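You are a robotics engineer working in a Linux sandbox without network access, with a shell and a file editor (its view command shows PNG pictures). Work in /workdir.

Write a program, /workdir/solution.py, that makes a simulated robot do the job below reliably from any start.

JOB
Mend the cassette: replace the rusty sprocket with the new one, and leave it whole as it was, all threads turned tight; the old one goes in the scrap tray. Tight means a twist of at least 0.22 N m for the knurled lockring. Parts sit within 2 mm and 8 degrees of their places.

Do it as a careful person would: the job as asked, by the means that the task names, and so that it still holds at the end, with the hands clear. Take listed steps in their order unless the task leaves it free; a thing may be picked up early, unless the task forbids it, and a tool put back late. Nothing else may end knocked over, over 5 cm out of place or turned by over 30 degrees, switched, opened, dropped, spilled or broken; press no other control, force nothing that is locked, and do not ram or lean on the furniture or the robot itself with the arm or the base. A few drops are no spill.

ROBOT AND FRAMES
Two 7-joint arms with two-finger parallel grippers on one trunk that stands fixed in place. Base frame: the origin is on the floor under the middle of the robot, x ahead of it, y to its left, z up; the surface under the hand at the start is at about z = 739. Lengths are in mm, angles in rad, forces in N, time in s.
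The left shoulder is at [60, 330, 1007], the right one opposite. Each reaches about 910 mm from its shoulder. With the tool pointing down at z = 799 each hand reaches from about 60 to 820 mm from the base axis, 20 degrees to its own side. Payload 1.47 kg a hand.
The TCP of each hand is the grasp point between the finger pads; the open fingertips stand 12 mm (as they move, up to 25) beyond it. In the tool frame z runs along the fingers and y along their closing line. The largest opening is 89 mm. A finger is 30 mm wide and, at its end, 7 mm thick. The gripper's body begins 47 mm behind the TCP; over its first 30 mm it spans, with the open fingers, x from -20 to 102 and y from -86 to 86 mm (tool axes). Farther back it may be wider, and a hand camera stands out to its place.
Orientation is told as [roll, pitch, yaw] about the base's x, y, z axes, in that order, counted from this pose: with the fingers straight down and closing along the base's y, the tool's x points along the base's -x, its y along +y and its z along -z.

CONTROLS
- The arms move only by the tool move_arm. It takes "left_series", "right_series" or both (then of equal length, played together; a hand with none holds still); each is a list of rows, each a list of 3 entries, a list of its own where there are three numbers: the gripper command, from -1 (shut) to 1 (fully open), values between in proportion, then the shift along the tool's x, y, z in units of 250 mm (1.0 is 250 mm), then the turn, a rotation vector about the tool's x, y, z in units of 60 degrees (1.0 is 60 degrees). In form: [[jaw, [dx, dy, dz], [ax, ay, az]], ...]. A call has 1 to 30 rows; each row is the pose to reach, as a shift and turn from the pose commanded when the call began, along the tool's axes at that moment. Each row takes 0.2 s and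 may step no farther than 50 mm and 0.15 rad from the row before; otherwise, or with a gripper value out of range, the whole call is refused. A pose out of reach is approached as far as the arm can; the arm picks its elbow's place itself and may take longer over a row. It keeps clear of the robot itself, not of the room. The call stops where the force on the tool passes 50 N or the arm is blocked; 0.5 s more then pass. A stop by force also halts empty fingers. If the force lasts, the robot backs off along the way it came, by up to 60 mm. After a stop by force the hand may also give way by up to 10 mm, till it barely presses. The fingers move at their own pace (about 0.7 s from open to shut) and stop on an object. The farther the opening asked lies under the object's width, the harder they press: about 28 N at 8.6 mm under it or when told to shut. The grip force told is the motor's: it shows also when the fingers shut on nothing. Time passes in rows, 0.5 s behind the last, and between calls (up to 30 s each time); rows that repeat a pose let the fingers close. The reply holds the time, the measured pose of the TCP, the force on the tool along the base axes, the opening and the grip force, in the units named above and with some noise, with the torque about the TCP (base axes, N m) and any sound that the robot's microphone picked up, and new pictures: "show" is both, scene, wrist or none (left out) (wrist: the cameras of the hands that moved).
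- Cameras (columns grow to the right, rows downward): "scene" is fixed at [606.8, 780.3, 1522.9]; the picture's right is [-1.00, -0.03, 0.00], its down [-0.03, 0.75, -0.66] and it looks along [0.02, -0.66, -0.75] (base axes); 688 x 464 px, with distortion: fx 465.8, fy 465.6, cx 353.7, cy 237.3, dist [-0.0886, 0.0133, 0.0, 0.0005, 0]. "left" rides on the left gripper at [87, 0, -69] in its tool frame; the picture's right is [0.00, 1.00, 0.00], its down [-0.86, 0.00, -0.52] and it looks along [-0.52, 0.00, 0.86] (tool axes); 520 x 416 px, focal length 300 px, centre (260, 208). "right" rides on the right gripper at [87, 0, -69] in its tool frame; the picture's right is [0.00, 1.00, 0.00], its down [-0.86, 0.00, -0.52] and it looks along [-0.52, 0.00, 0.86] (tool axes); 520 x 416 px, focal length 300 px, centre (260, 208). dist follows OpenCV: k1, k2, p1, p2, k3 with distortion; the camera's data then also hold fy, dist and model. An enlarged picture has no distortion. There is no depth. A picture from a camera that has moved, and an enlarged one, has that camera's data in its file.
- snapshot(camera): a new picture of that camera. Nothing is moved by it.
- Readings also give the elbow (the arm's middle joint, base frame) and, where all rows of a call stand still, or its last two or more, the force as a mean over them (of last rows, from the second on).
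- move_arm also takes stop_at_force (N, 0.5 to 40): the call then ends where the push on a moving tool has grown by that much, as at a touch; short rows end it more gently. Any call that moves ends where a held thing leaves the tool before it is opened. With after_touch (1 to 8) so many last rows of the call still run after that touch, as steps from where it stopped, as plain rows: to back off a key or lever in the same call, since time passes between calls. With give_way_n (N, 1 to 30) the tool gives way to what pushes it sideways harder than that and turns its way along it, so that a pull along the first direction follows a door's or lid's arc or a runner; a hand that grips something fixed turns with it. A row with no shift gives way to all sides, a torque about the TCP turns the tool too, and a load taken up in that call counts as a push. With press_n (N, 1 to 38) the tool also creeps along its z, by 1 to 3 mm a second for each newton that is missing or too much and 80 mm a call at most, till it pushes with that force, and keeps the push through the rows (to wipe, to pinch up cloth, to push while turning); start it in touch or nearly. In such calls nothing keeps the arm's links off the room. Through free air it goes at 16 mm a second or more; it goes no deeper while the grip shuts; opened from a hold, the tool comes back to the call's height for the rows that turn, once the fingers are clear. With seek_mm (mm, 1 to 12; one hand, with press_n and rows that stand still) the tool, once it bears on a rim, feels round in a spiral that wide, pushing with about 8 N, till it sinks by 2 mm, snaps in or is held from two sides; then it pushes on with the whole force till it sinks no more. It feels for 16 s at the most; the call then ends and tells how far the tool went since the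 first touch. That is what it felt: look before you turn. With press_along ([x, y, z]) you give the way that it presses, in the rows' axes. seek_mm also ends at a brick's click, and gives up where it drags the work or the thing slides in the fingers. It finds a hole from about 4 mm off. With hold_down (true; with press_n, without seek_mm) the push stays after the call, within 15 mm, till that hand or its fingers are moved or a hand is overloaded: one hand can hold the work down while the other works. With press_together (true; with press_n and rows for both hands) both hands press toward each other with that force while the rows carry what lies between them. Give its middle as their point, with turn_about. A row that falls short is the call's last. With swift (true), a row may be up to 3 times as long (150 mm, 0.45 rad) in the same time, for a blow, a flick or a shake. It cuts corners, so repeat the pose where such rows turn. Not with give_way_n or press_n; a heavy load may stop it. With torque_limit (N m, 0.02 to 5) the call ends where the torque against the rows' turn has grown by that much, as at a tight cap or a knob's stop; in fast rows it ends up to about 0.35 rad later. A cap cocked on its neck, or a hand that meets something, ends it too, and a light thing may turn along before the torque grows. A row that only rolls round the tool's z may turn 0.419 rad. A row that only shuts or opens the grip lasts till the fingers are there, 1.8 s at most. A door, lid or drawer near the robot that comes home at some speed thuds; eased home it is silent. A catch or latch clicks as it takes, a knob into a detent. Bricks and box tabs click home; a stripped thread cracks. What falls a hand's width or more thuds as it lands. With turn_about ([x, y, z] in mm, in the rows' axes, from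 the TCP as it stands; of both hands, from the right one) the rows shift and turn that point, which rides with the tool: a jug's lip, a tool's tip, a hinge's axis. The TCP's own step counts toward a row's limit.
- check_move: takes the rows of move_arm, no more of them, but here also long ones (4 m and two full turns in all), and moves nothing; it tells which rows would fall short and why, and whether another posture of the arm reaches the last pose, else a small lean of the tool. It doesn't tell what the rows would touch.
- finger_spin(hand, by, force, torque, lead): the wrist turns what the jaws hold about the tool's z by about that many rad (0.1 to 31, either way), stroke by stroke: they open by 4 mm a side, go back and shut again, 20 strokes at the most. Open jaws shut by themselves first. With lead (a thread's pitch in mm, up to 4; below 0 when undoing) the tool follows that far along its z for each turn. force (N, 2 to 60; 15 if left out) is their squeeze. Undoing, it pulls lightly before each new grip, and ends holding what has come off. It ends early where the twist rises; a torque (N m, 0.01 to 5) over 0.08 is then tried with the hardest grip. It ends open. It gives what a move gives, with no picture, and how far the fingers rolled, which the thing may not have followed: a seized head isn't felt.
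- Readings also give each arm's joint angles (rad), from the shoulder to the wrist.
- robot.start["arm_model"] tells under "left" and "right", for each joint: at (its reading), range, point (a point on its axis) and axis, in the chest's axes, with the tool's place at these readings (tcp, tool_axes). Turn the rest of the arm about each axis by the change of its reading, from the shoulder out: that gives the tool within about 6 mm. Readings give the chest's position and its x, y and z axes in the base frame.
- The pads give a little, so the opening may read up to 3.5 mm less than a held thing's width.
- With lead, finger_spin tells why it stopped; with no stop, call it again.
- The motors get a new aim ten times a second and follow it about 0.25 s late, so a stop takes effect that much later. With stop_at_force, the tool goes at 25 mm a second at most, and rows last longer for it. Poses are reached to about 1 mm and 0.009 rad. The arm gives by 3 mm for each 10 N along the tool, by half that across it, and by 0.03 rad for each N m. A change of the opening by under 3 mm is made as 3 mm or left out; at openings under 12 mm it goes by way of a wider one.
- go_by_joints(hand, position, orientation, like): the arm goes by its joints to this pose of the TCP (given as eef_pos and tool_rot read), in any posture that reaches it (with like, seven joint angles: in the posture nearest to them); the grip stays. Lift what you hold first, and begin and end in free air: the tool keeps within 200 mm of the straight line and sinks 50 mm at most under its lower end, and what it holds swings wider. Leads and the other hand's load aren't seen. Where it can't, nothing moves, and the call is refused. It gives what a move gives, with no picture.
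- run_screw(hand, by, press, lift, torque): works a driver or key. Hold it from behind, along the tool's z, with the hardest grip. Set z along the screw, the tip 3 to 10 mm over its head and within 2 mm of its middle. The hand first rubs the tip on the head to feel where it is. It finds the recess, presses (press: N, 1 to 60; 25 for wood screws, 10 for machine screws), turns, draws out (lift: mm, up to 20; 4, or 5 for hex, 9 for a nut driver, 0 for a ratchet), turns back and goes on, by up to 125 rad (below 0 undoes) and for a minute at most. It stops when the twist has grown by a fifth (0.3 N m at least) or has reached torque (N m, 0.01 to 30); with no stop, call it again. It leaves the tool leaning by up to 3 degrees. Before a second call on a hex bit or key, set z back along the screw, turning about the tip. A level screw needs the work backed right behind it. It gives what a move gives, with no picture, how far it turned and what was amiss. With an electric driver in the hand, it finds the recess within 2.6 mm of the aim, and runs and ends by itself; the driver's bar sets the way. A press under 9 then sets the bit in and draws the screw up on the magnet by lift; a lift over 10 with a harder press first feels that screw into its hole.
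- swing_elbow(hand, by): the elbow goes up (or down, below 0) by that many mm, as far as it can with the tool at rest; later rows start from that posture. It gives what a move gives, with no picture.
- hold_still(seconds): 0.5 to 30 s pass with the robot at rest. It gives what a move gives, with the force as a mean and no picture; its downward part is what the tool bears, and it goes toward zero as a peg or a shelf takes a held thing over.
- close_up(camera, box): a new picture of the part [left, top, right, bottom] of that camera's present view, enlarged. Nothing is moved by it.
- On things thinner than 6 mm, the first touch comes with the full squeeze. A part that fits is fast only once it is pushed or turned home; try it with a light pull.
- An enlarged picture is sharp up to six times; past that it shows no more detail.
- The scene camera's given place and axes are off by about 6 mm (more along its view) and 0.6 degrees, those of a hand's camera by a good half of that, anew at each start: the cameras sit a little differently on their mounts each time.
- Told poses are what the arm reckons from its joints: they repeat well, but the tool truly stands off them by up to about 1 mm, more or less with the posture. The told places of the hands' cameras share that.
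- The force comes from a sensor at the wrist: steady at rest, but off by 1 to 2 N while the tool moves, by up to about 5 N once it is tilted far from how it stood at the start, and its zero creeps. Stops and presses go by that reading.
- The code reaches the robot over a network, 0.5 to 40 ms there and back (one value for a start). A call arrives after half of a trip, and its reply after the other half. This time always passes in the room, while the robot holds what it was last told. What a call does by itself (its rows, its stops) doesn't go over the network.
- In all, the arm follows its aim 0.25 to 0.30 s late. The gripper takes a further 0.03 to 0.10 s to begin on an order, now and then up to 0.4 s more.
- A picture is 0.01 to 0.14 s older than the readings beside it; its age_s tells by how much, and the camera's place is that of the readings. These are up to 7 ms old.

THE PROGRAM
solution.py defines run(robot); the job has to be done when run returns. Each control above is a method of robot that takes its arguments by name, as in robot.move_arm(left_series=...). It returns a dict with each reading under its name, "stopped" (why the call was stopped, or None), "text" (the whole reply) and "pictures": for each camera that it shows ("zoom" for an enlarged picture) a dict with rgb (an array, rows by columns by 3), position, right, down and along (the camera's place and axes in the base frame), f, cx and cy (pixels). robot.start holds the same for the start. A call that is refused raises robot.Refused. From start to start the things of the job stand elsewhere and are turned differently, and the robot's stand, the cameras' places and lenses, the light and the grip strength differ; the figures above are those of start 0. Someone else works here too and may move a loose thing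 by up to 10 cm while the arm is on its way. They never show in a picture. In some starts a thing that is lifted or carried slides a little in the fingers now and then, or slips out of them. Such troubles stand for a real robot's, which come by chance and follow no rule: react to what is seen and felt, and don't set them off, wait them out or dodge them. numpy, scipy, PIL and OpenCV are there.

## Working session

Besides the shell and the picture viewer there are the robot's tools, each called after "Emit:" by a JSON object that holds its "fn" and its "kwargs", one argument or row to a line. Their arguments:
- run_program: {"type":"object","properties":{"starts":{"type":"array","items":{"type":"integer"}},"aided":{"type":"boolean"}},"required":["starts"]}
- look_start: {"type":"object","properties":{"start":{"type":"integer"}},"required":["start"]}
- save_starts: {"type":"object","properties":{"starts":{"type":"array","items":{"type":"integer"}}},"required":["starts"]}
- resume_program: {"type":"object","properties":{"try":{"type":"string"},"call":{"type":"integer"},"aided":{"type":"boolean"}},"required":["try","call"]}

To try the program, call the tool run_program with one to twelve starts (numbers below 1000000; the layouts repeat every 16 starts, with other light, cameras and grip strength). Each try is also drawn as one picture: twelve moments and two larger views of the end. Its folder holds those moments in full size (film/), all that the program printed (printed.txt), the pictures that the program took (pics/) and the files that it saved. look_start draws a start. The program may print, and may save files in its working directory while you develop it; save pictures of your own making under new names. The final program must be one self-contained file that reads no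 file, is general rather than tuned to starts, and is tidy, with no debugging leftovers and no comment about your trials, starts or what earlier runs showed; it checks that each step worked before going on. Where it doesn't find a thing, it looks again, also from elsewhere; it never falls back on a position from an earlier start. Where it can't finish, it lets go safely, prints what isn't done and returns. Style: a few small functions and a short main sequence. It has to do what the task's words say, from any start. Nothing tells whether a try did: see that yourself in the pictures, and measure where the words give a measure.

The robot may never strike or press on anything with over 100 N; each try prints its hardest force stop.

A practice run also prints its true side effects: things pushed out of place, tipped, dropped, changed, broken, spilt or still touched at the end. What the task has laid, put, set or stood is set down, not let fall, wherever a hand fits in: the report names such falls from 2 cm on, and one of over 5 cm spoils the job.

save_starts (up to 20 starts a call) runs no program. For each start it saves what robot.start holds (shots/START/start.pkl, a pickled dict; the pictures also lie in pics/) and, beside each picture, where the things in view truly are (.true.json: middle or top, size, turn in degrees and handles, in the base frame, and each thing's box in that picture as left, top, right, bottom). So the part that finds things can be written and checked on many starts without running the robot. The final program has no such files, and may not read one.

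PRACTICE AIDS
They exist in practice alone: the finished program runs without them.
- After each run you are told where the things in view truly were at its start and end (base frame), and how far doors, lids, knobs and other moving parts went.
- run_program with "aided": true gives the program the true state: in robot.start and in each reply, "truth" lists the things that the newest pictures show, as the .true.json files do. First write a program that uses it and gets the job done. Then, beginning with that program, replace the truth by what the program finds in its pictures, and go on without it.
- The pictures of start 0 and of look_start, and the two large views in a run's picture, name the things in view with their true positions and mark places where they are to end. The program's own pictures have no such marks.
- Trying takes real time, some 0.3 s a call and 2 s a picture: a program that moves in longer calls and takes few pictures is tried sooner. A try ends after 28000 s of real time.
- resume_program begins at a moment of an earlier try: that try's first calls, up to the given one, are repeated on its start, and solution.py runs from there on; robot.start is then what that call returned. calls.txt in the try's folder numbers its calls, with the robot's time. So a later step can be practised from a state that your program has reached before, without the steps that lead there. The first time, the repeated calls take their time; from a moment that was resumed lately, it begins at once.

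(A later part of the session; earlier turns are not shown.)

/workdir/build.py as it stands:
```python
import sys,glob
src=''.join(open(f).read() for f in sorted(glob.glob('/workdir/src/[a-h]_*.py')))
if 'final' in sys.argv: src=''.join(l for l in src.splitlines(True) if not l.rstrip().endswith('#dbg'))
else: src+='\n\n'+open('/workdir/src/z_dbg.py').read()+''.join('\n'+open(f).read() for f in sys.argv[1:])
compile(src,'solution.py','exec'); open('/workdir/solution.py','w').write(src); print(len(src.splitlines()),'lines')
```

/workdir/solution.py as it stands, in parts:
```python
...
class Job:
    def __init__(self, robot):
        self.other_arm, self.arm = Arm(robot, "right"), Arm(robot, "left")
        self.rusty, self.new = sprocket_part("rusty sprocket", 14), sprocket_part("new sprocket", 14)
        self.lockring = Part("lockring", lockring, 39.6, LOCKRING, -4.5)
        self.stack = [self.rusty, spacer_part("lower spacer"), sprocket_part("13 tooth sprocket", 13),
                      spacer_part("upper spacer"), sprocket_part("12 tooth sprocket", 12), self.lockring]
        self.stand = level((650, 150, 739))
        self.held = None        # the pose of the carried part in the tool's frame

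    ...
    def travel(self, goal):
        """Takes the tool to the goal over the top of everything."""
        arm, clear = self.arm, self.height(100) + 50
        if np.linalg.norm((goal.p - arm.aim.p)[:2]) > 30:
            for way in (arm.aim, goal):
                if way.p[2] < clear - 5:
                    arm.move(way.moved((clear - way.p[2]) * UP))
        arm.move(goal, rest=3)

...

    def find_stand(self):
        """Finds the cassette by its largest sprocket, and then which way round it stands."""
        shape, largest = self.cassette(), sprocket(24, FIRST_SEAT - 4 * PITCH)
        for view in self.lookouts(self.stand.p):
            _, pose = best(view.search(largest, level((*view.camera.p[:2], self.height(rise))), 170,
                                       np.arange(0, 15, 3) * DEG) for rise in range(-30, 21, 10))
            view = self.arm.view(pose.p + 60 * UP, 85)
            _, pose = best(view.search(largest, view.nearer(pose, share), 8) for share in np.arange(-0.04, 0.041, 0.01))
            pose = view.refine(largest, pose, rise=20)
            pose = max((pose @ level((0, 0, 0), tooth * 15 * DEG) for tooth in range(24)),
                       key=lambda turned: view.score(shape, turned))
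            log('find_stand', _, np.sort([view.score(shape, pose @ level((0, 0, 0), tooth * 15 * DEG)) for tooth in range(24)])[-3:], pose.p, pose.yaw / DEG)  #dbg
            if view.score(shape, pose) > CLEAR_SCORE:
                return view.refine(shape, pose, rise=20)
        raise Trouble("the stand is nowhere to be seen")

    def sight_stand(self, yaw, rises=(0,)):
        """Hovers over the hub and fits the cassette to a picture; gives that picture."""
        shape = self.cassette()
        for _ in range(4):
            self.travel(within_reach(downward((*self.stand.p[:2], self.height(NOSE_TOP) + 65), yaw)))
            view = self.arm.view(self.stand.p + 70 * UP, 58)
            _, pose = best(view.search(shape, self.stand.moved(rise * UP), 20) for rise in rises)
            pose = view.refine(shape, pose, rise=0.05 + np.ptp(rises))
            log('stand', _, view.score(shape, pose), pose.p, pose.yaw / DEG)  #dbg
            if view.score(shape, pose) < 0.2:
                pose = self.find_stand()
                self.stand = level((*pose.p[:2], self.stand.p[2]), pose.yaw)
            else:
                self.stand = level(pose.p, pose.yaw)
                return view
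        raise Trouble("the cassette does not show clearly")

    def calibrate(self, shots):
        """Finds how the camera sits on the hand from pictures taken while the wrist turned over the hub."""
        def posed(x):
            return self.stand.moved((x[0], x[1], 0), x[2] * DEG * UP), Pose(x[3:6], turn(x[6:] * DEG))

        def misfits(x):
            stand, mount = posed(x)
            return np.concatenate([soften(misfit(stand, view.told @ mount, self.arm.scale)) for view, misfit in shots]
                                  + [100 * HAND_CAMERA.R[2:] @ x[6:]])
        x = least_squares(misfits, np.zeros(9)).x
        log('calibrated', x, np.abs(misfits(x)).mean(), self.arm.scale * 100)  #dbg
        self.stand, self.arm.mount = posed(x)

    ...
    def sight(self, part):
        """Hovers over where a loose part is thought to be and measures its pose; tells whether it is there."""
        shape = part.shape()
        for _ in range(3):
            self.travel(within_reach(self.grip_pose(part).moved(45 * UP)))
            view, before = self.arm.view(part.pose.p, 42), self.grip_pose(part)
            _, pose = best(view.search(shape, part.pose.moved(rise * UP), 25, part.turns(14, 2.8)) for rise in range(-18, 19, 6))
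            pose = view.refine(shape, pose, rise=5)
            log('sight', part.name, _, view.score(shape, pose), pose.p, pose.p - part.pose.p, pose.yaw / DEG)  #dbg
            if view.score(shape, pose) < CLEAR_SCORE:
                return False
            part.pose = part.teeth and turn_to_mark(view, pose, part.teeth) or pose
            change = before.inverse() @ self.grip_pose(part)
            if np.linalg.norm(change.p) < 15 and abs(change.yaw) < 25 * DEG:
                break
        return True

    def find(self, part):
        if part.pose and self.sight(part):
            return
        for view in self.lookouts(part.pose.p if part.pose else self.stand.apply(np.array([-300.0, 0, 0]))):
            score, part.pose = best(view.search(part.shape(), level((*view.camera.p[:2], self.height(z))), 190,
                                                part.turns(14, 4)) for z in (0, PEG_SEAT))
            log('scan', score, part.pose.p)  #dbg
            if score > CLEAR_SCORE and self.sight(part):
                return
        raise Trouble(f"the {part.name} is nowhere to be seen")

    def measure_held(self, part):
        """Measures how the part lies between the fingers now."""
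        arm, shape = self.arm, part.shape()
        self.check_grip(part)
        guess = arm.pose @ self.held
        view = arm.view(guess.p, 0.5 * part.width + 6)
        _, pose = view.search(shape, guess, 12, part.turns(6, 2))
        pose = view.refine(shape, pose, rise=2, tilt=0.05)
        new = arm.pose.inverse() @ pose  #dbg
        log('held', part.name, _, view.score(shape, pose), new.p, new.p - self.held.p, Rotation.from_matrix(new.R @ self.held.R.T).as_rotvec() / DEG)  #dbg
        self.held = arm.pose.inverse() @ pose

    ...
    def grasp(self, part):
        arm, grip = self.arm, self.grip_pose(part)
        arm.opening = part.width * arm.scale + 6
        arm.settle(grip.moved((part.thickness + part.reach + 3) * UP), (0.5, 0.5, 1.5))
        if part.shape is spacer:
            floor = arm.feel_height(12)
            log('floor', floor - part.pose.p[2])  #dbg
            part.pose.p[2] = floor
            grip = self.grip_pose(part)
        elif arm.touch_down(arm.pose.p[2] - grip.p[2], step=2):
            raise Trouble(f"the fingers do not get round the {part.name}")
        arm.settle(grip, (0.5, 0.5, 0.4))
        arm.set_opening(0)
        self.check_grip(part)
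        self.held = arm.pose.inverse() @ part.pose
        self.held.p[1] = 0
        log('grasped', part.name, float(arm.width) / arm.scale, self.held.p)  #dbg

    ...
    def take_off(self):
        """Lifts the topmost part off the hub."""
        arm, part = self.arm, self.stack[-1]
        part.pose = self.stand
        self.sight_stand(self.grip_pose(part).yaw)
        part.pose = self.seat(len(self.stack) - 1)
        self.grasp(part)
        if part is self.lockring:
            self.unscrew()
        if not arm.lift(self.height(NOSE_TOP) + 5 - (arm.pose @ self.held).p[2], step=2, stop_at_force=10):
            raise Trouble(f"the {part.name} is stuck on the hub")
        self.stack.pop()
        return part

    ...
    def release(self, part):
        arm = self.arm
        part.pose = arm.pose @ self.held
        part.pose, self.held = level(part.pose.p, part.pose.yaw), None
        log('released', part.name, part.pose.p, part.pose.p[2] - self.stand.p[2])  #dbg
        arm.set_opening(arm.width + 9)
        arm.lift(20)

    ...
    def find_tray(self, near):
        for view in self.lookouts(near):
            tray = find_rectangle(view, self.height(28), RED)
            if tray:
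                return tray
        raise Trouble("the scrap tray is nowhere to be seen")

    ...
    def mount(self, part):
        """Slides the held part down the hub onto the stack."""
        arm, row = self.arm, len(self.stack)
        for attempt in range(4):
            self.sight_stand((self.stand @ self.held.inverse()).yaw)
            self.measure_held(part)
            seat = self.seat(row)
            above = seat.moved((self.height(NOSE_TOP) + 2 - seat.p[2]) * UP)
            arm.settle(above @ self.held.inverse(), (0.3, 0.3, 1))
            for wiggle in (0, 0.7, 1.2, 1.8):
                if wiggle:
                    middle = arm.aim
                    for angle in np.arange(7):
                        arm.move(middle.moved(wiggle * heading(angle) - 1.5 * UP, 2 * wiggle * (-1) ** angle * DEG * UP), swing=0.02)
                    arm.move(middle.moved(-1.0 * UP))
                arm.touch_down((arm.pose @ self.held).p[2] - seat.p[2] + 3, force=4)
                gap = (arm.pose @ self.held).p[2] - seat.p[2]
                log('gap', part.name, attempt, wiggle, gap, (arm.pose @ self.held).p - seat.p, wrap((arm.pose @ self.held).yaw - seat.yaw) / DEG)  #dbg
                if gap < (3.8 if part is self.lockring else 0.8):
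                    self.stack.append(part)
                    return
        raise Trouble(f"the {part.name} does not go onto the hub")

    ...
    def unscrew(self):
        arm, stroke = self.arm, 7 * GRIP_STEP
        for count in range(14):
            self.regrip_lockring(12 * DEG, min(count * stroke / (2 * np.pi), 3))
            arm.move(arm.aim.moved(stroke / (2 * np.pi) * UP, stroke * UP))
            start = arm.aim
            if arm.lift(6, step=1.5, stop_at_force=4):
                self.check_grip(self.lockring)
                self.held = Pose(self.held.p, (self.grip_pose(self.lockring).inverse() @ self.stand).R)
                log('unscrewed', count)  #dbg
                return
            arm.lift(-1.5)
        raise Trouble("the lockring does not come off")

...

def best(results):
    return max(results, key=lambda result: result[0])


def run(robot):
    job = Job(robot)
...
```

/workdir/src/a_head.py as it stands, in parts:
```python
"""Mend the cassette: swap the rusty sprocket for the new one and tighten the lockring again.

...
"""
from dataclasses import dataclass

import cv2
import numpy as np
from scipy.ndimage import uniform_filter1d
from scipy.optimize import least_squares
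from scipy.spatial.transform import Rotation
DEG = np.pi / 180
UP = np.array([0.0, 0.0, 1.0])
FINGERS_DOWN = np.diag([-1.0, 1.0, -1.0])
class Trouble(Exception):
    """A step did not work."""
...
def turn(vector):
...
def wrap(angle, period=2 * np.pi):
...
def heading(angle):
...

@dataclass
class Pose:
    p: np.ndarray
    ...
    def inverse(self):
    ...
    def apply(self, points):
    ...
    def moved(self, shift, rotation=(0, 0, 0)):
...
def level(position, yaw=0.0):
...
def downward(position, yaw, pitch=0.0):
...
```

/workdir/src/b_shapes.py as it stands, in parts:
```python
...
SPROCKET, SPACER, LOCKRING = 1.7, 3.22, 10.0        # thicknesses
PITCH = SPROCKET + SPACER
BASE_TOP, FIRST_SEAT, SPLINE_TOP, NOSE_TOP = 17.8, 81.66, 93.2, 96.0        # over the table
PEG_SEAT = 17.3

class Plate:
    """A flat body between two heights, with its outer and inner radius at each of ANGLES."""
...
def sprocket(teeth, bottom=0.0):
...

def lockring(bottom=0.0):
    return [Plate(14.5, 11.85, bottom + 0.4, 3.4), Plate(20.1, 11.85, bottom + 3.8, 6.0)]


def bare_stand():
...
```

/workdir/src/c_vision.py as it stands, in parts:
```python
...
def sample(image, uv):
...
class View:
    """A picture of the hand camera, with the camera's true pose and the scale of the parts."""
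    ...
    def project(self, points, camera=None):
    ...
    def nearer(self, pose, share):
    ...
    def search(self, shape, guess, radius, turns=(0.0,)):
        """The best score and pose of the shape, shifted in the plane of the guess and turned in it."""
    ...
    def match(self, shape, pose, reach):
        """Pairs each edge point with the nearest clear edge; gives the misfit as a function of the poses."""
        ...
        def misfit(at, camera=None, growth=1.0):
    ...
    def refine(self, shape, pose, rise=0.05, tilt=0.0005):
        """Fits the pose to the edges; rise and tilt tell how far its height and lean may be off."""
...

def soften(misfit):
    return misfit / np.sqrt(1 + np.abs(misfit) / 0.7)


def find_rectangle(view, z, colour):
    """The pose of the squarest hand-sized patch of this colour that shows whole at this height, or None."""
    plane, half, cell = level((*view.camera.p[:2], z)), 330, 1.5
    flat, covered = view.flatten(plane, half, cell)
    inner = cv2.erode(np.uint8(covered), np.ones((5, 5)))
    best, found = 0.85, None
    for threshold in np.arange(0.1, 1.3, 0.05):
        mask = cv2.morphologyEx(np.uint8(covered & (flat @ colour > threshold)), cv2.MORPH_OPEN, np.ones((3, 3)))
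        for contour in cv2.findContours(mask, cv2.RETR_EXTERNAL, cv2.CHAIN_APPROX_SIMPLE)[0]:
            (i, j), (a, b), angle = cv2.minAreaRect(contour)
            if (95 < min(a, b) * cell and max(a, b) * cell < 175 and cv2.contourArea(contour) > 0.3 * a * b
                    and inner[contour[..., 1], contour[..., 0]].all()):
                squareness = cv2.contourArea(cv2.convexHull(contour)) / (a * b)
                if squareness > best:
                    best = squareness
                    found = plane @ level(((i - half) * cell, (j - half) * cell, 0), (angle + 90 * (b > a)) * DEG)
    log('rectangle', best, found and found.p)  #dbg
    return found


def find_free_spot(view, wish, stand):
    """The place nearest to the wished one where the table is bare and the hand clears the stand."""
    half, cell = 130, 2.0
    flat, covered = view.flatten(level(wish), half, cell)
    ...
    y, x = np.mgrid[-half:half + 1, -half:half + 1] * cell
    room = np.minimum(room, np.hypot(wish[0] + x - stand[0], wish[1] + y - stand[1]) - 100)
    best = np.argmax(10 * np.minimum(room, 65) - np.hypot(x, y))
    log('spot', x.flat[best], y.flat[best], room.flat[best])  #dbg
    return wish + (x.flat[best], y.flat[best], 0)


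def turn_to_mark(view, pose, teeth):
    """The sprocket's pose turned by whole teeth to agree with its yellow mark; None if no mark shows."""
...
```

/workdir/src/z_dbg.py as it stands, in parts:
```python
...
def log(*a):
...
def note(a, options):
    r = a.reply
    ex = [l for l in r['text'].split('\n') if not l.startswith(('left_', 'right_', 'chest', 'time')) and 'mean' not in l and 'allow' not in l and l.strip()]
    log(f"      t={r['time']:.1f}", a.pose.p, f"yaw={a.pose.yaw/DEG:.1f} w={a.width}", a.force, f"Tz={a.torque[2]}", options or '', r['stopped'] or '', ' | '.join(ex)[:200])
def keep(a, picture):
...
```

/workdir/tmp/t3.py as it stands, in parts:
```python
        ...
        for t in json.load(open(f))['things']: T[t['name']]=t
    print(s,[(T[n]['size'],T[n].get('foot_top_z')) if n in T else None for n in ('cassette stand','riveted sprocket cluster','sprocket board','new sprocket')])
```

View /workdir/runs/022_start1/film.png

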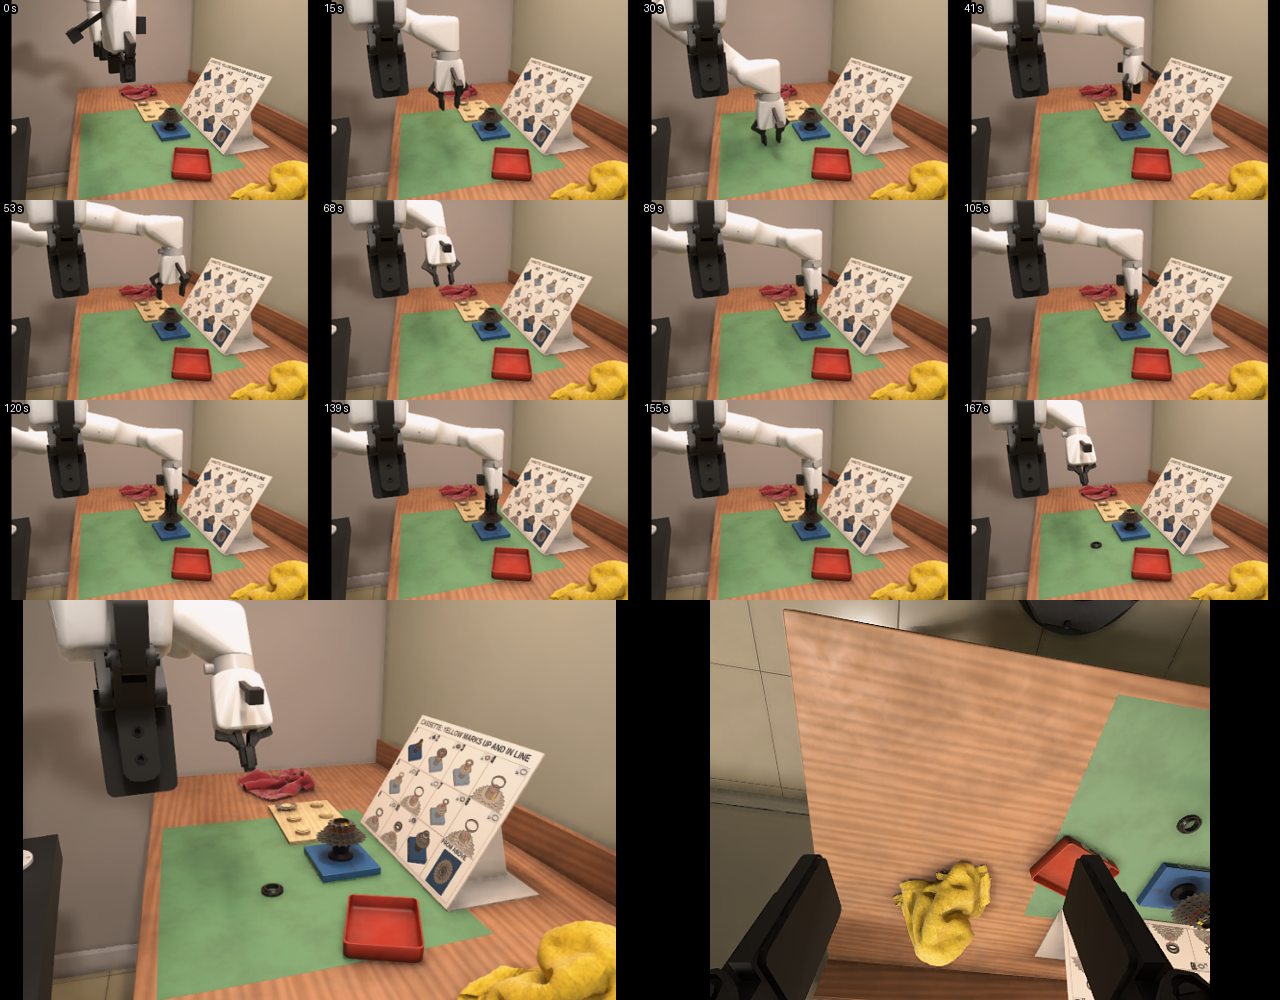

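```bash
cd /workdir && cat > src/d_arm.py <<'EOF'
# ---------------------------------------------------------------- arm

SHOULDER = np.array([60.0, 330, 1007])
OPEN_POSTURE = [0, 0.4, 0, 1.3, 0, 1.3, -1.3]       # joint angles with room to all sides
PICTURE_CENTRE = np.array([260, 208])
HAND_CAMERA = Pose(np.array([87.0, 0, -69]), np.array([[0, -0.856, -0.517], [1, 0, 0], [0, -0.517, 0.856]]))


def tip_length(opening):
    """How far the fingertips stand beyond the TCP; they swing forward as they shut."""
    return np.sqrt(55 ** 2 - (opening / 2 - 9) ** 2) - 30.04


def reachable(tool):
    x, y, z = tool.apply(-247 * UP) - SHOULDER
    return np.hypot(np.hypot(x, y) - 76 * abs(tool.R[2, 2]), z) < 645


def within_reach(tool):
    while not reachable(tool):
        tool = tool.moved(-2 * heading(bearing(tool.p - SHOULDER)))
    return tool


class Arm:
    """One arm with its camera, moved in the base frame."""

    def __init__(self, robot, side):
        self.robot, self.side = robot, side
        self.read(robot.hold_still(seconds=0.5))
        self.aim, self.opening = self.pose, 89
        self.mount, self.scale = level((0, 0, 0)), 1.0

    def read(self, reply):
        position, rpy, self.width, self.force, self.torque = (
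            np.array(reply[f"{self.side}_{name}"], float)
            for name in ("eef_pos", "tool_rot", "width", "wrist_force", "torque"))
        self.pose = Pose(position, Rotation.from_euler("xyz", rpy).as_matrix() @ FINGERS_DOWN)
        self.reply = reply  #dbg

    def follow(self, steps, **options):
        """Runs through shifts and turns in the tool's axes; tells whether it got to the end."""
        rows = [[self.opening / 44.5 - 1, list(shift / 250), list(rotation / (60 * DEG))] for shift, rotation in steps]
        reply = self.robot.move_arm(**{f"{self.side}_series": rows}, **options)
        self.read(reply)
        note(self, options)  #dbg
        arrived = not reply["stopped"] and "out of reach" not in reply["text"]
        self.aim = self.aim @ Pose(steps[-1][0], turn(steps[-1][1]))
        if not arrived or "press_n" in options:
            self.aim = self.pose
        if "left the tool" in str(reply["stopped"]):
            raise Trouble("the part slipped out of the fingers")
        return arrived

    def move(self, goal, step=45, swing=0.14, rest=0, **options):
        """Moves the tool straight to the goal; tells whether it got there without a stop."""
        while True:
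            way = self.aim.inverse() @ goal
            rotation = Rotation.from_matrix(way.R).as_rotvec()
            count = int(max(np.linalg.norm(way.p) / step, np.linalg.norm(rotation) / swing)) + 1
            shares = np.minimum(np.arange(1, count + rest + 1) / count, 1)[:30]
            arrived = self.follow([(way.p * share, rotation * share) for share in shares], **options)
            if shares[-1] == 1 or not arrived:
                return arrived

    def unfold(self, goal):
        """Goes to the goal in a posture far from the ends of the joints, where the arm can."""
        rpy = Rotation.from_matrix(goal.R @ FINGERS_DOWN).as_euler("xyz")
        try:
            self.read(self.robot.go_by_joints(hand=self.side, position=list(goal.p), orientation=list(rpy),
                                              like=OPEN_POSTURE))
            note(self, 'by joints')  #dbg
            self.aim = self.pose
        except self.robot.Refused as refusal:
            print("No change of posture:", refusal)

    def lift(self, height, **options):
        return self.move(self.aim.moved(height * UP), **options)

    def spin(self, angle, swing=0.4, **options):
        """Rolls the wrist, anticlockwise as seen from above."""
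        shares = np.linspace(0, 0.5, int(abs(angle) / 2 / swing) + 2)[1:]
        return all(self.follow([(0 * UP, -angle * share * UP) for share in shares], **options) for _ in range(2))

    def set_opening(self, opening):
        self.opening = min(float(opening), 89)
        self.move(self.aim)

    def settle(self, goal, across=0.5, along=1.5):
        """Goes to the goal and corrects what the readings show to be left."""
        self.move(goal, step=25, rest=2)
        for gain in (0.9, 0.6, 0.8, 0.5, 0.7, 0.4):
            shift, rotation = goal.p - self.pose.p, Rotation.from_matrix(goal.R @ self.pose.R.T).as_rotvec()
            if np.all(np.abs(shift) <= (across, across, along)) and np.abs(rotation).max() < 0.6 * DEG:
                break
            self.move(self.aim.moved(gain * np.clip(shift, -4, 4), gain * rotation), rest=1)
        if np.linalg.norm(goal.p - self.pose.p) > 3:
            raise Trouble("the hand does not get to where it has to be")

    def touch_down(self, depth, force=3, step=1.0):
        """Sinks until the tool meets something; tells whether it did."""
        return not self.lift(-depth, step=step, stop_at_force=force)

    def feel_height(self, depth, push=1.2):
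        """The height at which the fingertips bear on something."""
        if not self.touch_down(depth):
            raise Trouble("the fingers met nothing where a surface should be")
        self.lift(-push, rest=2)
        log('   felt', self.pose.p[2] - tip_length(self.width), self.force)  #dbg
        return self.pose.p[2] - tip_length(self.width)

    def view(self, target=None, size=0):
        """A picture, enlarged to this half size round the target where one is given."""
        if target is None:
            picture = self.robot.snapshot(camera=self.side)["pictures"][self.side]
        else:
            x, y, z = (self.pose @ HAND_CAMERA @ self.mount).inverse().apply(target)
            half = np.clip(size * 300 / z / 208, 1 / 6, 1) * PICTURE_CENTRE
            middle = np.clip(PICTURE_CENTRE + 300 / z * np.array([x, y]), half, 2 * PICTURE_CENTRE - half)
            box = [int(round(value)) for value in (*(middle - half), *(middle + half))]
            picture = self.robot.close_up(camera=self.side, box=box)["pictures"]["zoom"]
        keep(self, picture)  #dbg
        return View(picture, self.mount, self.scale)


EOF
cat > src/e_job.py <<'EOF'
# ---------------------------------------------------------------- the bench and what is on it

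WORK_YAW = 90 * DEG             # the wrist turns freely to both sides from here
GRIP_STEP = 22.5 * DEG          # parts sit squarely between the pads at these steps from their x axis
STROKE = 14 * GRIP_STEP         # of the wrist on the lockring
LOOKOUTS = [(x, y) for x in (650, 400) for y in (-100, 100, 300, 500)]
RED = np.array([1.0, -1.0, 0.0])


@dataclass(eq=False)
class Part:
    name: str
    shape: object               # gives its plates for a height of its underside
    width: float                # between the pads
    thickness: float
    reach: float                # of the fingertips below its underside, in a grip
    teeth: int = 0
    support: "Part" = None      # the ring on which a sprocket is parked, so that the pads get round its edge
    pose: Pose = None           # of the middle of its underside, where it was last known to be
    place: str = "hub"          # or "peg", "parked", "astray", "tray"

    def turns(self, span=14.0):
        return np.arange(-span, span + 0.1, 2.8) * DEG if self.teeth else (0.0,)


def sprocket_part(name, teeth, **more):
    return Part(name, partial(sprocket, teeth), 2.9 + 4.02 * teeth, SPROCKET, 2.1, teeth, **more)


class Bench:
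    """Knows where things are, and looks for them."""

    def __init__(self, arm):
        self.arm = arm
        self.lockring = Part("lockring", lockring, 39.9, LOCKRING, -4.8)
        lower, upper = (Part(f"{which} spacer", spacer, 40.6, SPACER, -0.2) for which in ("lower", "upper"))
        self.rusty = sprocket_part("rusty sprocket", 14)
        self.new = sprocket_part("new sprocket", 14, support=lower, place="peg")
        self.stack = [self.rusty, lower, sprocket_part("13 tooth sprocket", 13, support=upper), upper,
                      sprocket_part("12 tooth sprocket", 12, support=self.lockring), self.lockring]
        self.parts = self.stack + [self.new]
        self.stand, self.tray = level((600, 150, 739)), None
        self.held = None        # the pose of the carried part in the tool's frame

    def height(self, nominal):
        return self.stand.p[2] + nominal * self.arm.scale

    def on_axis(self, nominal):
        return self.stand.moved(nominal * self.arm.scale * UP)

    def off_axis(self, position):
        return np.linalg.norm((position - self.stand.p)[:2])

    def seat(self, part):
        """The nominal height of the part's underside on the hub."""
        below = self.stack[:self.stack.index(part)] if part in self.stack else self.stack
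        return LOCKRING_SEAT if part is self.lockring else FIRST_SEAT + sum(other.thickness for other in below)

    def cassette(self):
        return bare_stand() + [plate for part in self.stack for plate in part.shape(self.seat(part))]

    def travel(self, goal):
        """Takes the tool to the goal over the top of everything."""
        arm, clear = self.arm, self.height(100) + 45
        yaws = np.array([arm.aim.yaw, goal.yaw]) % (2 * np.pi)
        if np.linalg.norm((goal.p - arm.aim.p)[:2]) > 40 or np.ptp(yaws) > 1:
            if arm.aim.p[2] < clear - 5:
                arm.lift(clear - arm.aim.p[2])
            above = within_reach(goal.moved(max(clear - goal.p[2], 0) * UP))
            if np.ptp(yaws) > 2.7:
                arm.move(within_reach(downward((arm.aim.p + above.p) / 2, yaws.mean())))
            if not arm.move(above):
                arm.unfold(above)
        arm.move(goal, rest=2)
        if np.linalg.norm(arm.aim.p - arm.pose.p) > 2.5:
            arm.aim = arm.pose

    def lookout(self, spot):
        tool = downward((0, 0, 0), WORK_YAW, 24 * DEG)
        return within_reach(tool.moved((*spot[:2], self.height(0) + 340) - tool.apply(HAND_CAMERA.p)))

    def lookouts(self, near):
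        """Pictures of the table from above, the nearest to this place first."""
        for spot in [near] + sorted(LOOKOUTS, key=lambda spot: np.linalg.norm((spot - near[:2]) * (2, 1))):
            self.travel(self.lookout(spot))
            yield self.arm.view()

    def free_spot(self):
        wish = self.stand.p - 170 * heading(bearing(self.stand.p))
        return find_free_spot(next(self.lookouts(wish)), wish, self.stand.p)

    def find_tray(self):
        for view in self.lookouts((self.tray or self.stand).p):
            tray = find_rectangle(view, self.height(0) + 28, RED)
            if tray:
                self.tray = level((*tray.p[:2], self.height(0) + 4))
                return
        raise Trouble("the scrap tray is nowhere to be seen")

    def find_stand(self):
        """Finds the cassette by its largest sprocket, and then which way round it stands."""
        shape, largest = self.cassette(), sprocket(24, FIRST_SEAT - 4 * PITCH)
        for view in self.lookouts(self.stand.p):
            score, pose = best(view.search(largest, level((*view.camera.p[:2], self.height(rise))), 170,
                                           np.arange(0, 15, 3) * DEG) for rise in range(-30, 21, 10))
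            if score < 0.25:
                continue
            view = self.arm.view(pose.p + 60 * UP, 85)
            _, pose = best(view.search(largest, view.nearer(pose, share / 100), 8) for share in range(-4, 5))
            pose = view.refine(largest, pose, rise=20)
            turned = [pose @ level((0, 0, 0), tooth * 15 * DEG) for tooth in range(24)]
            score, pose = best((view.score(shape, pose), pose) for pose in turned)
            log('find_stand', _, np.sort([view.score(shape, p) for p in turned])[-3:], pose.p, pose.yaw / DEG)  #dbg
            if score > 0.3:
                self.stand = level((*pose.p[:2], self.height(0)), pose.yaw)
                return
        raise Trouble("the stand is nowhere to be seen")

    def sight_stand(self, yaw, rises=(0,)):
        """Hovers over the hub and measures where it stands now; gives the picture and the fitted pose."""
        shape = self.cassette()
        for _ in range(3):
            self.travel(within_reach(downward(self.on_axis(NOSE_TOP).p + 65 * UP, yaw)))
            view = self.arm.view(self.on_axis(70).p, 58)
            _, pose = best(view.search(shape, self.stand.moved(rise * UP), 25, (-0.04, 0, 0.04)) for rise in rises)
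            pose = view.refine(shape, pose, rise=0.05 + np.ptp(rises))
            log('stand', _, view.score(shape, pose), pose.p, pose.yaw / DEG)  #dbg
            if view.score(shape, pose) > 0.3:
                self.stand = level((*pose.p[:2], self.height(0)), pose.yaw)
                return view, pose
            self.find_stand()
        raise Trouble("the cassette does not show clearly")

    def calibrate(self, shots):
        """Finds how the camera sits on the hand from pictures taken while the wrist turned over the hub."""
        def posed(x):
            return self.stand.moved((x[0], x[1], 0), x[2] * DEG * UP), Pose(x[3:6], turn(x[6:] * DEG))

        def misfits(x):
            stand, mount = posed(x)
            return np.concatenate([soften(misfit(stand, view.told @ mount, self.arm.scale)) for view, misfit in shots]
                                  + [100 * HAND_CAMERA.R[2:] @ x[6:]])
        x = least_squares(misfits, np.zeros(9)).x
        log('calibrated', x, np.abs(misfits(x)).mean(), self.arm.scale * 100)  #dbg
        self.stand, self.arm.mount = posed(x)

    def survey(self):
        """Finds the things, and measures the table's height, the parts' scale and the camera's mount."""
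        arm, shots = self.arm, []
        arm.unfold(downward((550, 200, 1020), WORK_YAW))
        self.find_stand()
        self.travel(downward(self.free_spot() + 45 * UP, WORK_YAW))
        table = self.stand.p[2] = arm.feel_height(65)
        for yaw in (10, 130, 250, 90):
            view, seen = self.sight_stand(yaw * DEG, range(-20, 13, 4))
            shots.append((view, view.match(self.cassette(), seen, 0.5)))
        arm.scale = (view.camera.p[2] - table) / (view.camera.p[2] - seen.p[2])
        self.calibrate(shots)
        arm.set_opening(45 * arm.scale)
        arm.settle(downward(self.on_axis(NOSE_TOP).p + 33 * UP, WORK_YAW))
        scale = (arm.feel_height(22) - table) / SPLINE_TOP
        arm.lift(15)
        if abs(scale - arm.scale) > 0.05:
            raise Trouble("the cassette is not as high as it looks")
        arm.scale, arm.opening = scale, 89
        self.calibrate(shots)
        self.find(self.new)
        self.find_tray()

    def grip_yaw(self, part, attempt=0):
        """Keeps the wrist near its middle, and the hand away from the stand beside a fallen part."""
        pose = part.pose
        if part.place != "astray":
            yaw = WORK_YAW + wrap(pose.yaw - self.stand.yaw) / 2.5
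        else:
            yaw = bearing(self.stand.p - pose.p) if 30 < self.off_axis(pose.p) < 170 else WORK_YAW
            if pose.tilt > 10 * DEG:
                yaw += wrap(bearing(pose.R[:, 2]) - yaw, np.pi)
            yaw += (0, 0, 45, -45, 90, 0)[attempt % 6] * DEG
        yaw = np.clip(yaw % (2 * np.pi), 20 * DEG, 320 * DEG)
        return yaw + wrap(pose.yaw - yaw, GRIP_STEP)

    def sight(self, part):
        """Hovers over where a loose part is thought to be and measures its pose; tells whether it is there."""
        for _ in range(3):
            before, yaw = part.pose.p, self.grip_yaw(part)
            z = max(before[2] + 68, self.height(100) + 45 if self.off_axis(before) < 150 else 0)
            self.travel(within_reach(downward((*before[:2], z), yaw) @ level((-30 if self.held else 0, 0, 0))))
            pose = recognise(self.arm.view(before, 45), part)
            if not pose:
                return False
            part.pose = pose
            if np.linalg.norm(pose.p - before) < 12 and abs(self.grip_yaw(part) - yaw) < 1:
                break
        return True

    def taken(self, part):
        """Whether another part of the same kind is known to be just where this one seems to be."""
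        return any(other is not part and other.teeth == part.teeth and other.pose and other.place != "hub"
                   and np.linalg.norm((other.pose.p - part.pose.p)[:2]) < 12 for other in self.parts)

    def find(self, part):
        """Looks for a part where it was last, then all over the table."""
        last = (part.pose or self.stand).p
        if part.place == "astray":
            part.pose = self.on_axis(SPLINE_TOP) if self.off_axis(last) < 70 else None
        if part.pose and self.sight(part):
            return
        for view in self.lookouts(last):
            guesses = [level((view.camera.p[0] + x, view.camera.p[1] + y, self.height(0)))
                       for x in (-90, 90) for y in (-90, 90)]
            finds = [best(view.search(part.shape(), guess.moved(z * UP), 95, part.turns()[::2]) for z in (2, 16))
                     for guess in guesses]
            for score, part.pose in sorted(finds, key=lambda found: -found[0])[:3]:
                log('scan', score, part.pose.p)  #dbg
                if score > 0.25 and not self.taken(part) and self.sight(part) and not self.taken(part):
                    return
        part.pose = level(last)
        raise Trouble(f"the {part.name} is nowhere to be seen")


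def recognise(view, part):
    """The pose of a part that shows near its supposed place, or None."""
    shape, flat = part.shape(), level(part.pose.p, part.pose.yaw)
    leans = [0.3 * heading(side) for side in np.arange(0, 360, 45) * DEG]
    for rises, tilts in (((0,), [0 * UP]), (range(-18, 19, 6), [0 * UP]), ((-10, 0, 10), leans)):
        _, pose = best(view.search(shape, flat.moved(rise * UP, tilt), 25, part.turns()) for rise in rises for tilt in tilts)
        for _ in range(2):
            pose = view.refine(shape, pose, rise=5, tilt=0.15)
        log('sight', part.name, view.score(shape, pose), pose.p, pose.p - part.pose.p, pose.yaw / DEG, pose.tilt / DEG)  #dbg
        if view.score(shape, pose) > 0.4:
            if pose.tilt < 3 * DEG:
                pose = level(pose.p, pose.yaw)
            return part.teeth and turn_to_mark(view, pose, part.teeth) or pose
    return None


EOF
cat > src/f_hand.py <<'EOF'
# ---------------------------------------------------------------- handling

def check_grip(arm, part):
    if abs(arm.width - part.width * arm.scale) > 2.5:
        raise Trouble(f"the {part.name} is not squarely in the fingers")


def grip_pose(arm, part, yaw):
    """The tool's pose with the pads round the part's edge."""
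    reach = 5 if part.place == "peg" else part.reach
    return part.pose @ downward((tip_length(part.width * arm.scale) - reach * arm.scale) * UP, yaw - part.pose.yaw)


def grasp(bench, part, attempt):
    arm = bench.arm
    grip = grip_pose(arm, part, bench.grip_yaw(part, attempt))
    width = part.width * arm.scale
    if part.place == "astray" and part.teeth and not part.pose.tilt:
        # Only the corners of the pads get down to a sprocket that lies flat.
        grip = downward(part.pose.p, grip.yaw, 0.15) @ level((14, 0, -tip_length(width)))
    arm.opening = width + 6
    clearance = part.thickness + max(part.reach, 0) + (6 if part.place == "peg" else 3)
    if part.place == "astray":
        bench.travel(within_reach(grip.moved(max(arm.aim.p[2] - grip.p[2], 20) * UP)))
        if not arm.move(grip.moved(clearance * UP), step=4, stop_at_force=4):
            raise Trouble(f"something is in the way to the {part.name}")
    arm.settle(grip.moved(clearance * UP))
    if part.shape is spacer or part.place == "astray" and part.teeth:
        arm.touch_down(clearance + 4)
        arm.lift(-0.5, rest=1)
    elif not arm.touch_down(clearance, step=2):
        arm.settle(grip, 0.7, 0.5)
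    log('depth', (arm.pose.p - grip.p))  #dbg
    if arm.pose.p[2] > grip.p[2] + 3:
        raise Trouble(f"the fingers do not get round the {part.name}")
    arm.set_opening(0)
    check_grip(arm, part)
    bench.held = arm.pose.inverse() @ part.pose
    log('grasped', part.name, float(arm.width) / arm.scale, bench.held.p, arm.force)  #dbg


def measure_held(bench, part):
    """Measures how the part lies between the fingers now."""
    arm, shape = bench.arm, part.shape()
    check_grip(arm, part)
    guess = arm.pose @ bench.held
    view = arm.view(guess.p + part.thickness * UP, 0.5 * part.width + 6)
    for rises, tilts, span in (((0,), (0,), 5.6), (range(-3, 13, 3), (-0.3, -0.15, 0, 0.15, 0.3), 11.2)):
        _, pose = best(view.search(shape, guess.moved(rise * UP, tilt * arm.pose.R[:, 1]), 18, part.turns(span))
                       for rise in rises for tilt in tilts)
        for _ in range(2):
            pose = view.refine(shape, pose, rise=3, tilt=0.1)
        new = arm.pose.inverse() @ pose  #dbg
        log('held', part.name, view.score(shape, pose), new.p, new.p - bench.held.p, Rotation.from_matrix(new.R @ bench.held.R.T).as_rotvec() / DEG)  #dbg
        if view.score(shape, pose) > 0.4:
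            bench.held = arm.pose.inverse() @ pose
            return
    raise Trouble(f"the {part.name} does not show clearly in the fingers")


def tool_for(bench, part, target):
    """The tool's pose that puts the held part at the target; a ring may lie there any way round."""
    tool = target @ bench.held.inverse()
    return tool if part.teeth else target @ level((0, 0, 0), WORK_YAW - tool.yaw) @ bench.held.inverse()


def release(bench, part, place):
    arm = bench.arm
    pose = arm.pose @ bench.held
    part.pose, part.place, bench.held = level(pose.p, pose.yaw), place, None
    log('released', part.name, part.pose.p, part.pose.p[2] - bench.height(0))  #dbg
    arm.set_opening(arm.width + 9)


def lever_off_peg(bench):
    """Tips the held sprocket over its peg's shoulder; a straight pull would lift the light board with it."""
    arm = bench.arm
    upright, unloaded = arm.aim, arm.force[2]
    for side, press in ((1, 6), (-1, 6), (1, 10), (-1, 10)):
        shoulder = level(bench.held.p + (0, 19 * side, 0))
        arm.move(arm.aim, rest=4, press_n=press)
        arm.move(arm.aim @ shoulder.moved(0, (11 * DEG * side, 0, 0)) @ shoulder.inverse(), swing=0.02, press_n=press)
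        arm.lift(8 + press, step=3, rest=3)
        log('levered', arm.force[2] - unloaded, arm.pose.p - upright.p)  #dbg
        arm.aim = arm.pose
        if arm.force[2] > unloaded - 1.2:
            return
        arm.move(upright, step=2, swing=0.04)
    raise Trouble("the new sprocket is stuck on its peg")


def regrip_lockring(bench, yaw, rise):
    """Lets go of the lockring, turns the wrist to this yaw and grips again, this far above the seat."""
    arm, ring = bench.arm, bench.lockring
    arm.set_opening(ring.width * arm.scale + 8)
    arm.spin(yaw - arm.aim.yaw % (2 * np.pi))
    ring.pose = bench.on_axis(LOCKRING_SEAT + np.clip(rise, 0, 3))
    arm.settle(grip_pose(arm, ring, yaw), 0.5, 0.8)
    arm.set_opening(0)
    check_grip(arm, ring)
    bench.held = arm.pose.inverse() @ ring.pose


def unscrew(bench):
    arm = bench.arm
    for count in range(10):
        regrip_lockring(bench, 10 * DEG, count * 0.85)
        arm.spin(STROKE, swing=0.3 if count else 0.15)
        seated = arm.pose.p[2]
        if arm.lift(9, step=1.5, stop_at_force=4) and arm.pose.p[2] > seated + 6:
            log('unscrewed', count)  #dbg
            return
    raise Trouble("the lockring does not come off")


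def fetch(bench, part, attempt):
    """Takes the part from wherever it is and lifts it free."""
    arm = bench.arm
    arm.opening = 89
    if part.place == "hub":
        bench.sight_stand(WORK_YAW)
        part.pose = bench.on_axis(bench.seat(part))
    else:
        bench.find(part)
    grasp(bench, part, attempt)
    on_hub = bench.off_axis(part.pose.p) < 4
    if part.place == "peg":
        lever_off_peg(bench)
    elif part is bench.lockring and on_hub:
        unscrew(bench)
    if on_hub and not arm.lift(bench.height(NOSE_TOP) + 5 - (arm.pose @ bench.held).p[2], step=3, stop_at_force=10):
        raise Trouble(f"the {part.name} is stuck on the hub")
    if part in bench.stack:
        bench.stack.remove(part)
    part.place = "astray"


def set_down(bench, part, spot, place):
    arm = bench.arm
    bench.travel(downward(spot + 68 * UP, WORK_YAW))
    measure_held(bench, part)
    arm.settle(level(spot + 4 * UP, (arm.pose @ bench.held).yaw) @ bench.held.inverse(), 1.0)
    arm.touch_down(30)
    check_grip(arm, part)
    release(bench, part, place)


def park(bench, part):
    """Sets a ring on the mat, or a sprocket on its ring."""
    if part.support:
        bench.find(part.support)
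        spot = part.support.pose.p + part.support.thickness * bench.arm.scale * UP
    else:
        spot = bench.spot
    set_down(bench, part, spot, "parked")


def scrap(bench, part):
    """Sets the part down in the tray, with the hand leaning outward as far as the distance needs."""
    arm = bench.arm
    for _ in range(3):
        floor = bench.tray.p
        tools = (downward(floor, bearing(SHOULDER - floor), lean) @ level(-bench.held.p)
                 for lean in np.arange(0, 60, 3) * DEG)
        tool = next((tool for tool in tools if reachable(tool.moved(90 * UP))), None)
        if not tool:
            raise Trouble("the scrap tray is out of reach")
        bench.travel(tool.moved(65 * UP))
        view = arm.view()
        near_half = floor + 35 * heading(bearing(floor - SHOULDER) + np.linspace(-1.3, 1.3, 9))
        redness = sample(view.image, view.project(near_half)[None])[0] @ RED
        log('tray', redness, tool.tilt / DEG)  #dbg
        if redness.min() > 0.3 and not arm.touch_down(48 - 30 * np.sin(tool.tilt), step=3) and arm.touch_down(30):
            check_grip(arm, part)
            return release(bench, part, "tray")
        bench.find_tray()
    raise Trouble("the way into the scrap tray is not free")


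def slide_on(bench, part):
    """Lowers the held part over the hub, working it about where it catches; tells whether it went on."""
    arm, seat = bench.arm, bench.height(bench.seat(part))
    bench.sight_stand(tool_for(bench, part, bench.stand).yaw)
    measure_held(bench, part)
    arm.settle(tool_for(bench, part, bench.on_axis(NOSE_TOP + 2.5)), 0.3, 1.0)
    engaged = seat + 4.2 if part is bench.lockring else max(seat + 0.9, bench.height(SPLINE_TOP - 3.5))
    arm.touch_down(bench.height(NOSE_TOP) + 7 - seat, force=4, step=1.2)
    for radius in (0.6, 1.1, 1.7):
        log('gap', part.name, radius, (arm.pose @ bench.held).p - bench.on_axis(bench.seat(part)).p, wrap((arm.pose @ bench.held).yaw - bench.stand.yaw) / DEG)  #dbg
        if (arm.pose @ bench.held).p[2] < engaged - (0.6 if radius < 1 else 0):
            return True
        swell = radius * np.sin(np.linspace(0, np.pi, 16)) ** 0.5
        arm.follow([(size * heading(0.9 * row), 2.2 * DEG * size * np.sin(1.4 * row) * UP)
                    for row, size in enumerate(swell)] + [(0 * UP, 0 * UP)] * 3, press_n=5)
    return (arm.pose @ bench.held).p[2] < engaged


def press_home(bench, part, opening):
    """Presses on a mounted part with the fingertips, and tells by how much it stands proud of its seat."""
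    arm, top = bench.arm, bench.seat(part) + part.thickness
    arm.lift(22, rest=1)
    arm.aim, arm.opening = arm.pose, opening * arm.scale
    arm.settle(downward(bench.on_axis(max(top, NOSE_TOP) + 3).p + tip_length(arm.opening) * UP, arm.aim.yaw), 0.7)
    for _ in range(3):
        proud = arm.feel_height(28, push=3) - bench.height(top)
        log('proud', part.name, proud)  #dbg
        if proud < 0.7:
            break
    arm.lift(25)
    return proud


def mount(bench, part):
    if not any(slide_on(bench, part) for _ in range(3)):
        raise Trouble(f"the {part.name} does not go onto the hub")
    check_grip(bench.arm, part)
    if part is bench.lockring:
        tighten(bench)
    release(bench, part, "astray")
    if part.shape is not spacer and abs(press_home(bench, part, 40 if part.teeth else 26)) > 0.9:
        raise Trouble(f"the {part.name} is not home")
    part.place = "hub"
    bench.stack.append(part)


def tighten(bench):
    """Runs the held lockring down its thread, then twists it tight."""
    arm = bench.arm
    arm.lift(-1.5)
    arm.spin(10 * DEG - WORK_YAW, swing=0.15, torque_limit=0.15)
    for count in range(8):
        regrip_lockring(bench, 10 * DEG + STROKE, 2.5 - count * 0.85)
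        arm.lift(-1)
        if not arm.spin(-STROKE, swing=0.2, torque_limit=0.12):
            break
    for yaw in (0, 8, 16):
        regrip_lockring(bench, 150 * DEG + wrap(arm.pose.yaw - 150 * DEG, GRIP_STEP) + yaw * DEG, 0)
        idle, twist = arm.torque[2], 0
        for _ in range(20):
            arm.move(arm.aim.moved(0, -(3 + 40 * max(0.25 - twist, 0)) * DEG * UP), swing=0.05, rest=2)
            twist = max(twist, arm.torque[2] - idle)
            if twist > 1.45 * TIGHT:
                break
        log('tight', count, _, twist, idle)  #dbg
        if twist > 1.2 * TIGHT:
            return
    raise Trouble("the lockring does not come tight")


def let_go(bench, part):
    """Empties the hand safely after a mishap, and lifts it clear."""
    arm = bench.arm
    if bench.held:
        part.pose = arm.pose @ bench.held
        if arm.width > 10 and part.place == "astray":
            bench.travel(downward(bench.free_spot() + 68 * UP, WORK_YAW))
            arm.touch_down(60, step=2)
            release(bench, part, "astray")
    bench.held = None
    arm.set_opening(arm.width + 9)
    arm.lift(max(bench.height(100) + 45 - arm.pose.p[2], 0), rest=2)
    arm.aim = arm.pose


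def transfer(bench, part, deliver):
    """Fetches a part and delivers it; starts over where it slips or will not go."""
    save_state(bench, part, deliver)  #dbg
    for attempt in range(7):
        try:
            if attempt:
                let_go(bench, part)
                save_state(bench, part, deliver)  #dbg
            if deliver is park and not part.support:
                bench.spot = bench.free_spot()
            if deliver is mount and part.teeth and part.place == "astray":
                fetch(bench, part, attempt)
                park(bench, part)
            fetch(bench, part, attempt)
            return deliver(bench, part)
        except Trouble as trouble:
            print(f"Mishap with the {part.name}: {trouble}.")
            log('MISHAP', part.name, trouble)  #dbg
    let_go(bench, part)
    raise Trouble(f"could not {deliver.__name__} the {part.name}")


def run(robot):
    idle, bench = Arm(robot, "right"), Bench(Arm(robot, "left"))
    idle.move(Pose(np.array([300.0, -400, 1100]), idle.aim.R))
    try:
        bench.survey()
        above_rusty = bench.stack[1:]
        for part in reversed(above_rusty):
            transfer(bench, part, park)
        transfer(bench, bench.rusty, scrap)
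        for part in [bench.new] + above_rusty:
            transfer(bench, part, mount)
        print("The cassette is mended and the rusty sprocket is in the scrap tray.")
    except (Trouble, robot.Refused) as trouble:
        print(f"Not finished: {trouble}.")
    bench.travel(bench.lookout(bench.stand.p - (100, 0, 0)))
    bench.arm.view()  #dbg
EOF
python3 - <<'EOF'
s=open('src/a_head.py').read()
s=s.replace("from dataclasses import dataclass\n","from dataclasses import dataclass\nfrom functools import partial\n").replace("from scipy.ndimage import uniform_filter1d\n","")
s=s.replace('''@dataclass
class Pose''','''def bearing(vector):
    return np.arctan2(vector[1], vector[0])


@dataclass
class Pose''')
open('src/a_head.py','w').write(s)
s=open('src/b_shapes.py').read()
s=s.replace("BASE_TOP, FIRST_SEAT, SPLINE_TOP, NOSE_TOP = 17.8, 81.66, 93.2, 96.0        # over the table\nPEG_SEAT = 17.3","BASE_TOP, FIRST_SEAT, LOCKRING_SEAT, SPLINE_TOP, NOSE_TOP = 17.8, 81.66, 90.3, 93.2, 96.0       # over the table")
s=s.replace("Plate(20.1, 11.85","Plate(20.25, 11.9").replace("Plate(14.5, 11.85","Plate(14.5, 11.9")
open('src/b_shapes.py','w').write(s)
s=open('src/c_vision.py').read()
s=s.replace('''def soften(''','''def best(results):
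    return max(results, key=lambda result: result[0])


def soften(''')
s=s.replace('''    room = np.minimum(room, np.hypot(wish[0] + x - stand[0], wish[1] + y - stand[1]) - 100)
    best = np.argmax(10 * np.minimum(room, 65) - np.hypot(x, y))
    log('spot', x.flat[best], y.flat[best], room.flat[best])  #dbg
    return wish + (x.flat[best], y.flat[best], 0)''','''    distance = np.hypot(wish[0] + x - stand[0], wish[1] + y - stand[1])
    spot = np.argmax(10 * np.minimum(np.minimum(room, distance - 100), 62) - distance - 0.3 * np.hypot(x, y))
    log('spot', x.flat[spot], y.flat[spot], room.flat[spot])  #dbg
    return wish + (x.flat[spot], y.flat[spot], 0)''')
s=s.replace("best, found = 0.85, None","record, found = 0.85, None").replace("squareness > best","squareness > record").replace("best = squareness","record = squareness").replace("log('rectangle', best","log('rectangle', record")
open('src/c_vision.py','w').write(s)
s=open('src/z_dbg.py').read()
s=s.replace("options or '', r['stopped'] or '', ' | '.join(ex)[:200])","np.round(r[a.side+'_joint angles'],1)[[0,1,6]], options or '', ' | '.join(ex).replace('the force on the tool changed by as much as was asked','F').replace('(left hand)','').split('; the commanded')[0][:220])")
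s+='''def save_state(bench, part, deliver):
    COUNT.append(0); a = bench.arm; P = lambda p: p and (p.p.tolist(), p.R.tolist())
    log('STATE', len(COUNT) - 1, part.name, deliver.__name__, 't=%.1f' % a.reply['time'])
    open(f'state{len(COUNT) - 1}.txt', 'w').write(repr(dict(time=a.reply['time'], mount=P(a.mount), scale=float(a.scale), stand=P(bench.stand), tray=P(bench.tray), opening=float(a.opening),
        stack=[p.name for p in bench.stack], parts={p.name: (P(p.pose), p.place) for p in bench.parts}, part=part.name, deliver=deliver.__name__)))
def load_state(robot, s):
    b = Bench(Arm(robot, 'left')); P = lambda p: p and Pose(np.array(p[0]), np.array(p[1])); N = {p.name: p for p in b.parts}
    b.arm.mount, b.arm.scale, b.stand, b.tray, b.arm.opening = P(s['mount']), s['scale'], P(s['stand']), P(s['tray']), s['opening']
    above = b.stack[1:]; steps = [(p, park) for p in above[::-1]] + [(b.rusty, scrap)] + [(p, mount) for p in [b.new] + above]
    b.stack = [N[n] for n in s['stack']]
    for n, (p, place) in s['parts'].items(): N[n].pose, N[n].place = P(p), place
    return b, steps[[(p.name, d.__name__) for p, d in steps].index((s['part'], s['deliver'])):]
'''
open('src/z_dbg.py','w').write(s)
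EOF
cat > tmp/x1.py <<'EOF'
def run(robot):
    idle, arm = Arm(robot, "right"), Arm(robot, "left"); b=Bench(arm)
    idle.move(Pose(np.array([300.0, -400, 1100]), idle.aim.R))
    q=lambda t:print(t,arm.reply['time'],arm.pose.p,round(arm.pose.yaw/DEG),np.round(arm.reply['left_joint angles'],1))
    arm.unfold(downward((550, 200, 1020), WORK_YAW)); q('unfold')
    b.travel(downward((400,220,830),WORK_YAW)); q('near')
    b.travel(downward((500,600,900),115*DEG)); q('left')
    for P in ((590,284,900),(700,80,890)):
        b.travel(downward(P,10*DEG)); q('hub'); print(arm.spin(STROKE)); q('spun'); arm.spin(-4)
    b.travel(downward((640,-150,880),140*DEG,18*DEG)); q('tray')
EOF
python3 build.py tmp/x1.py
```

```text
1015 lines
```

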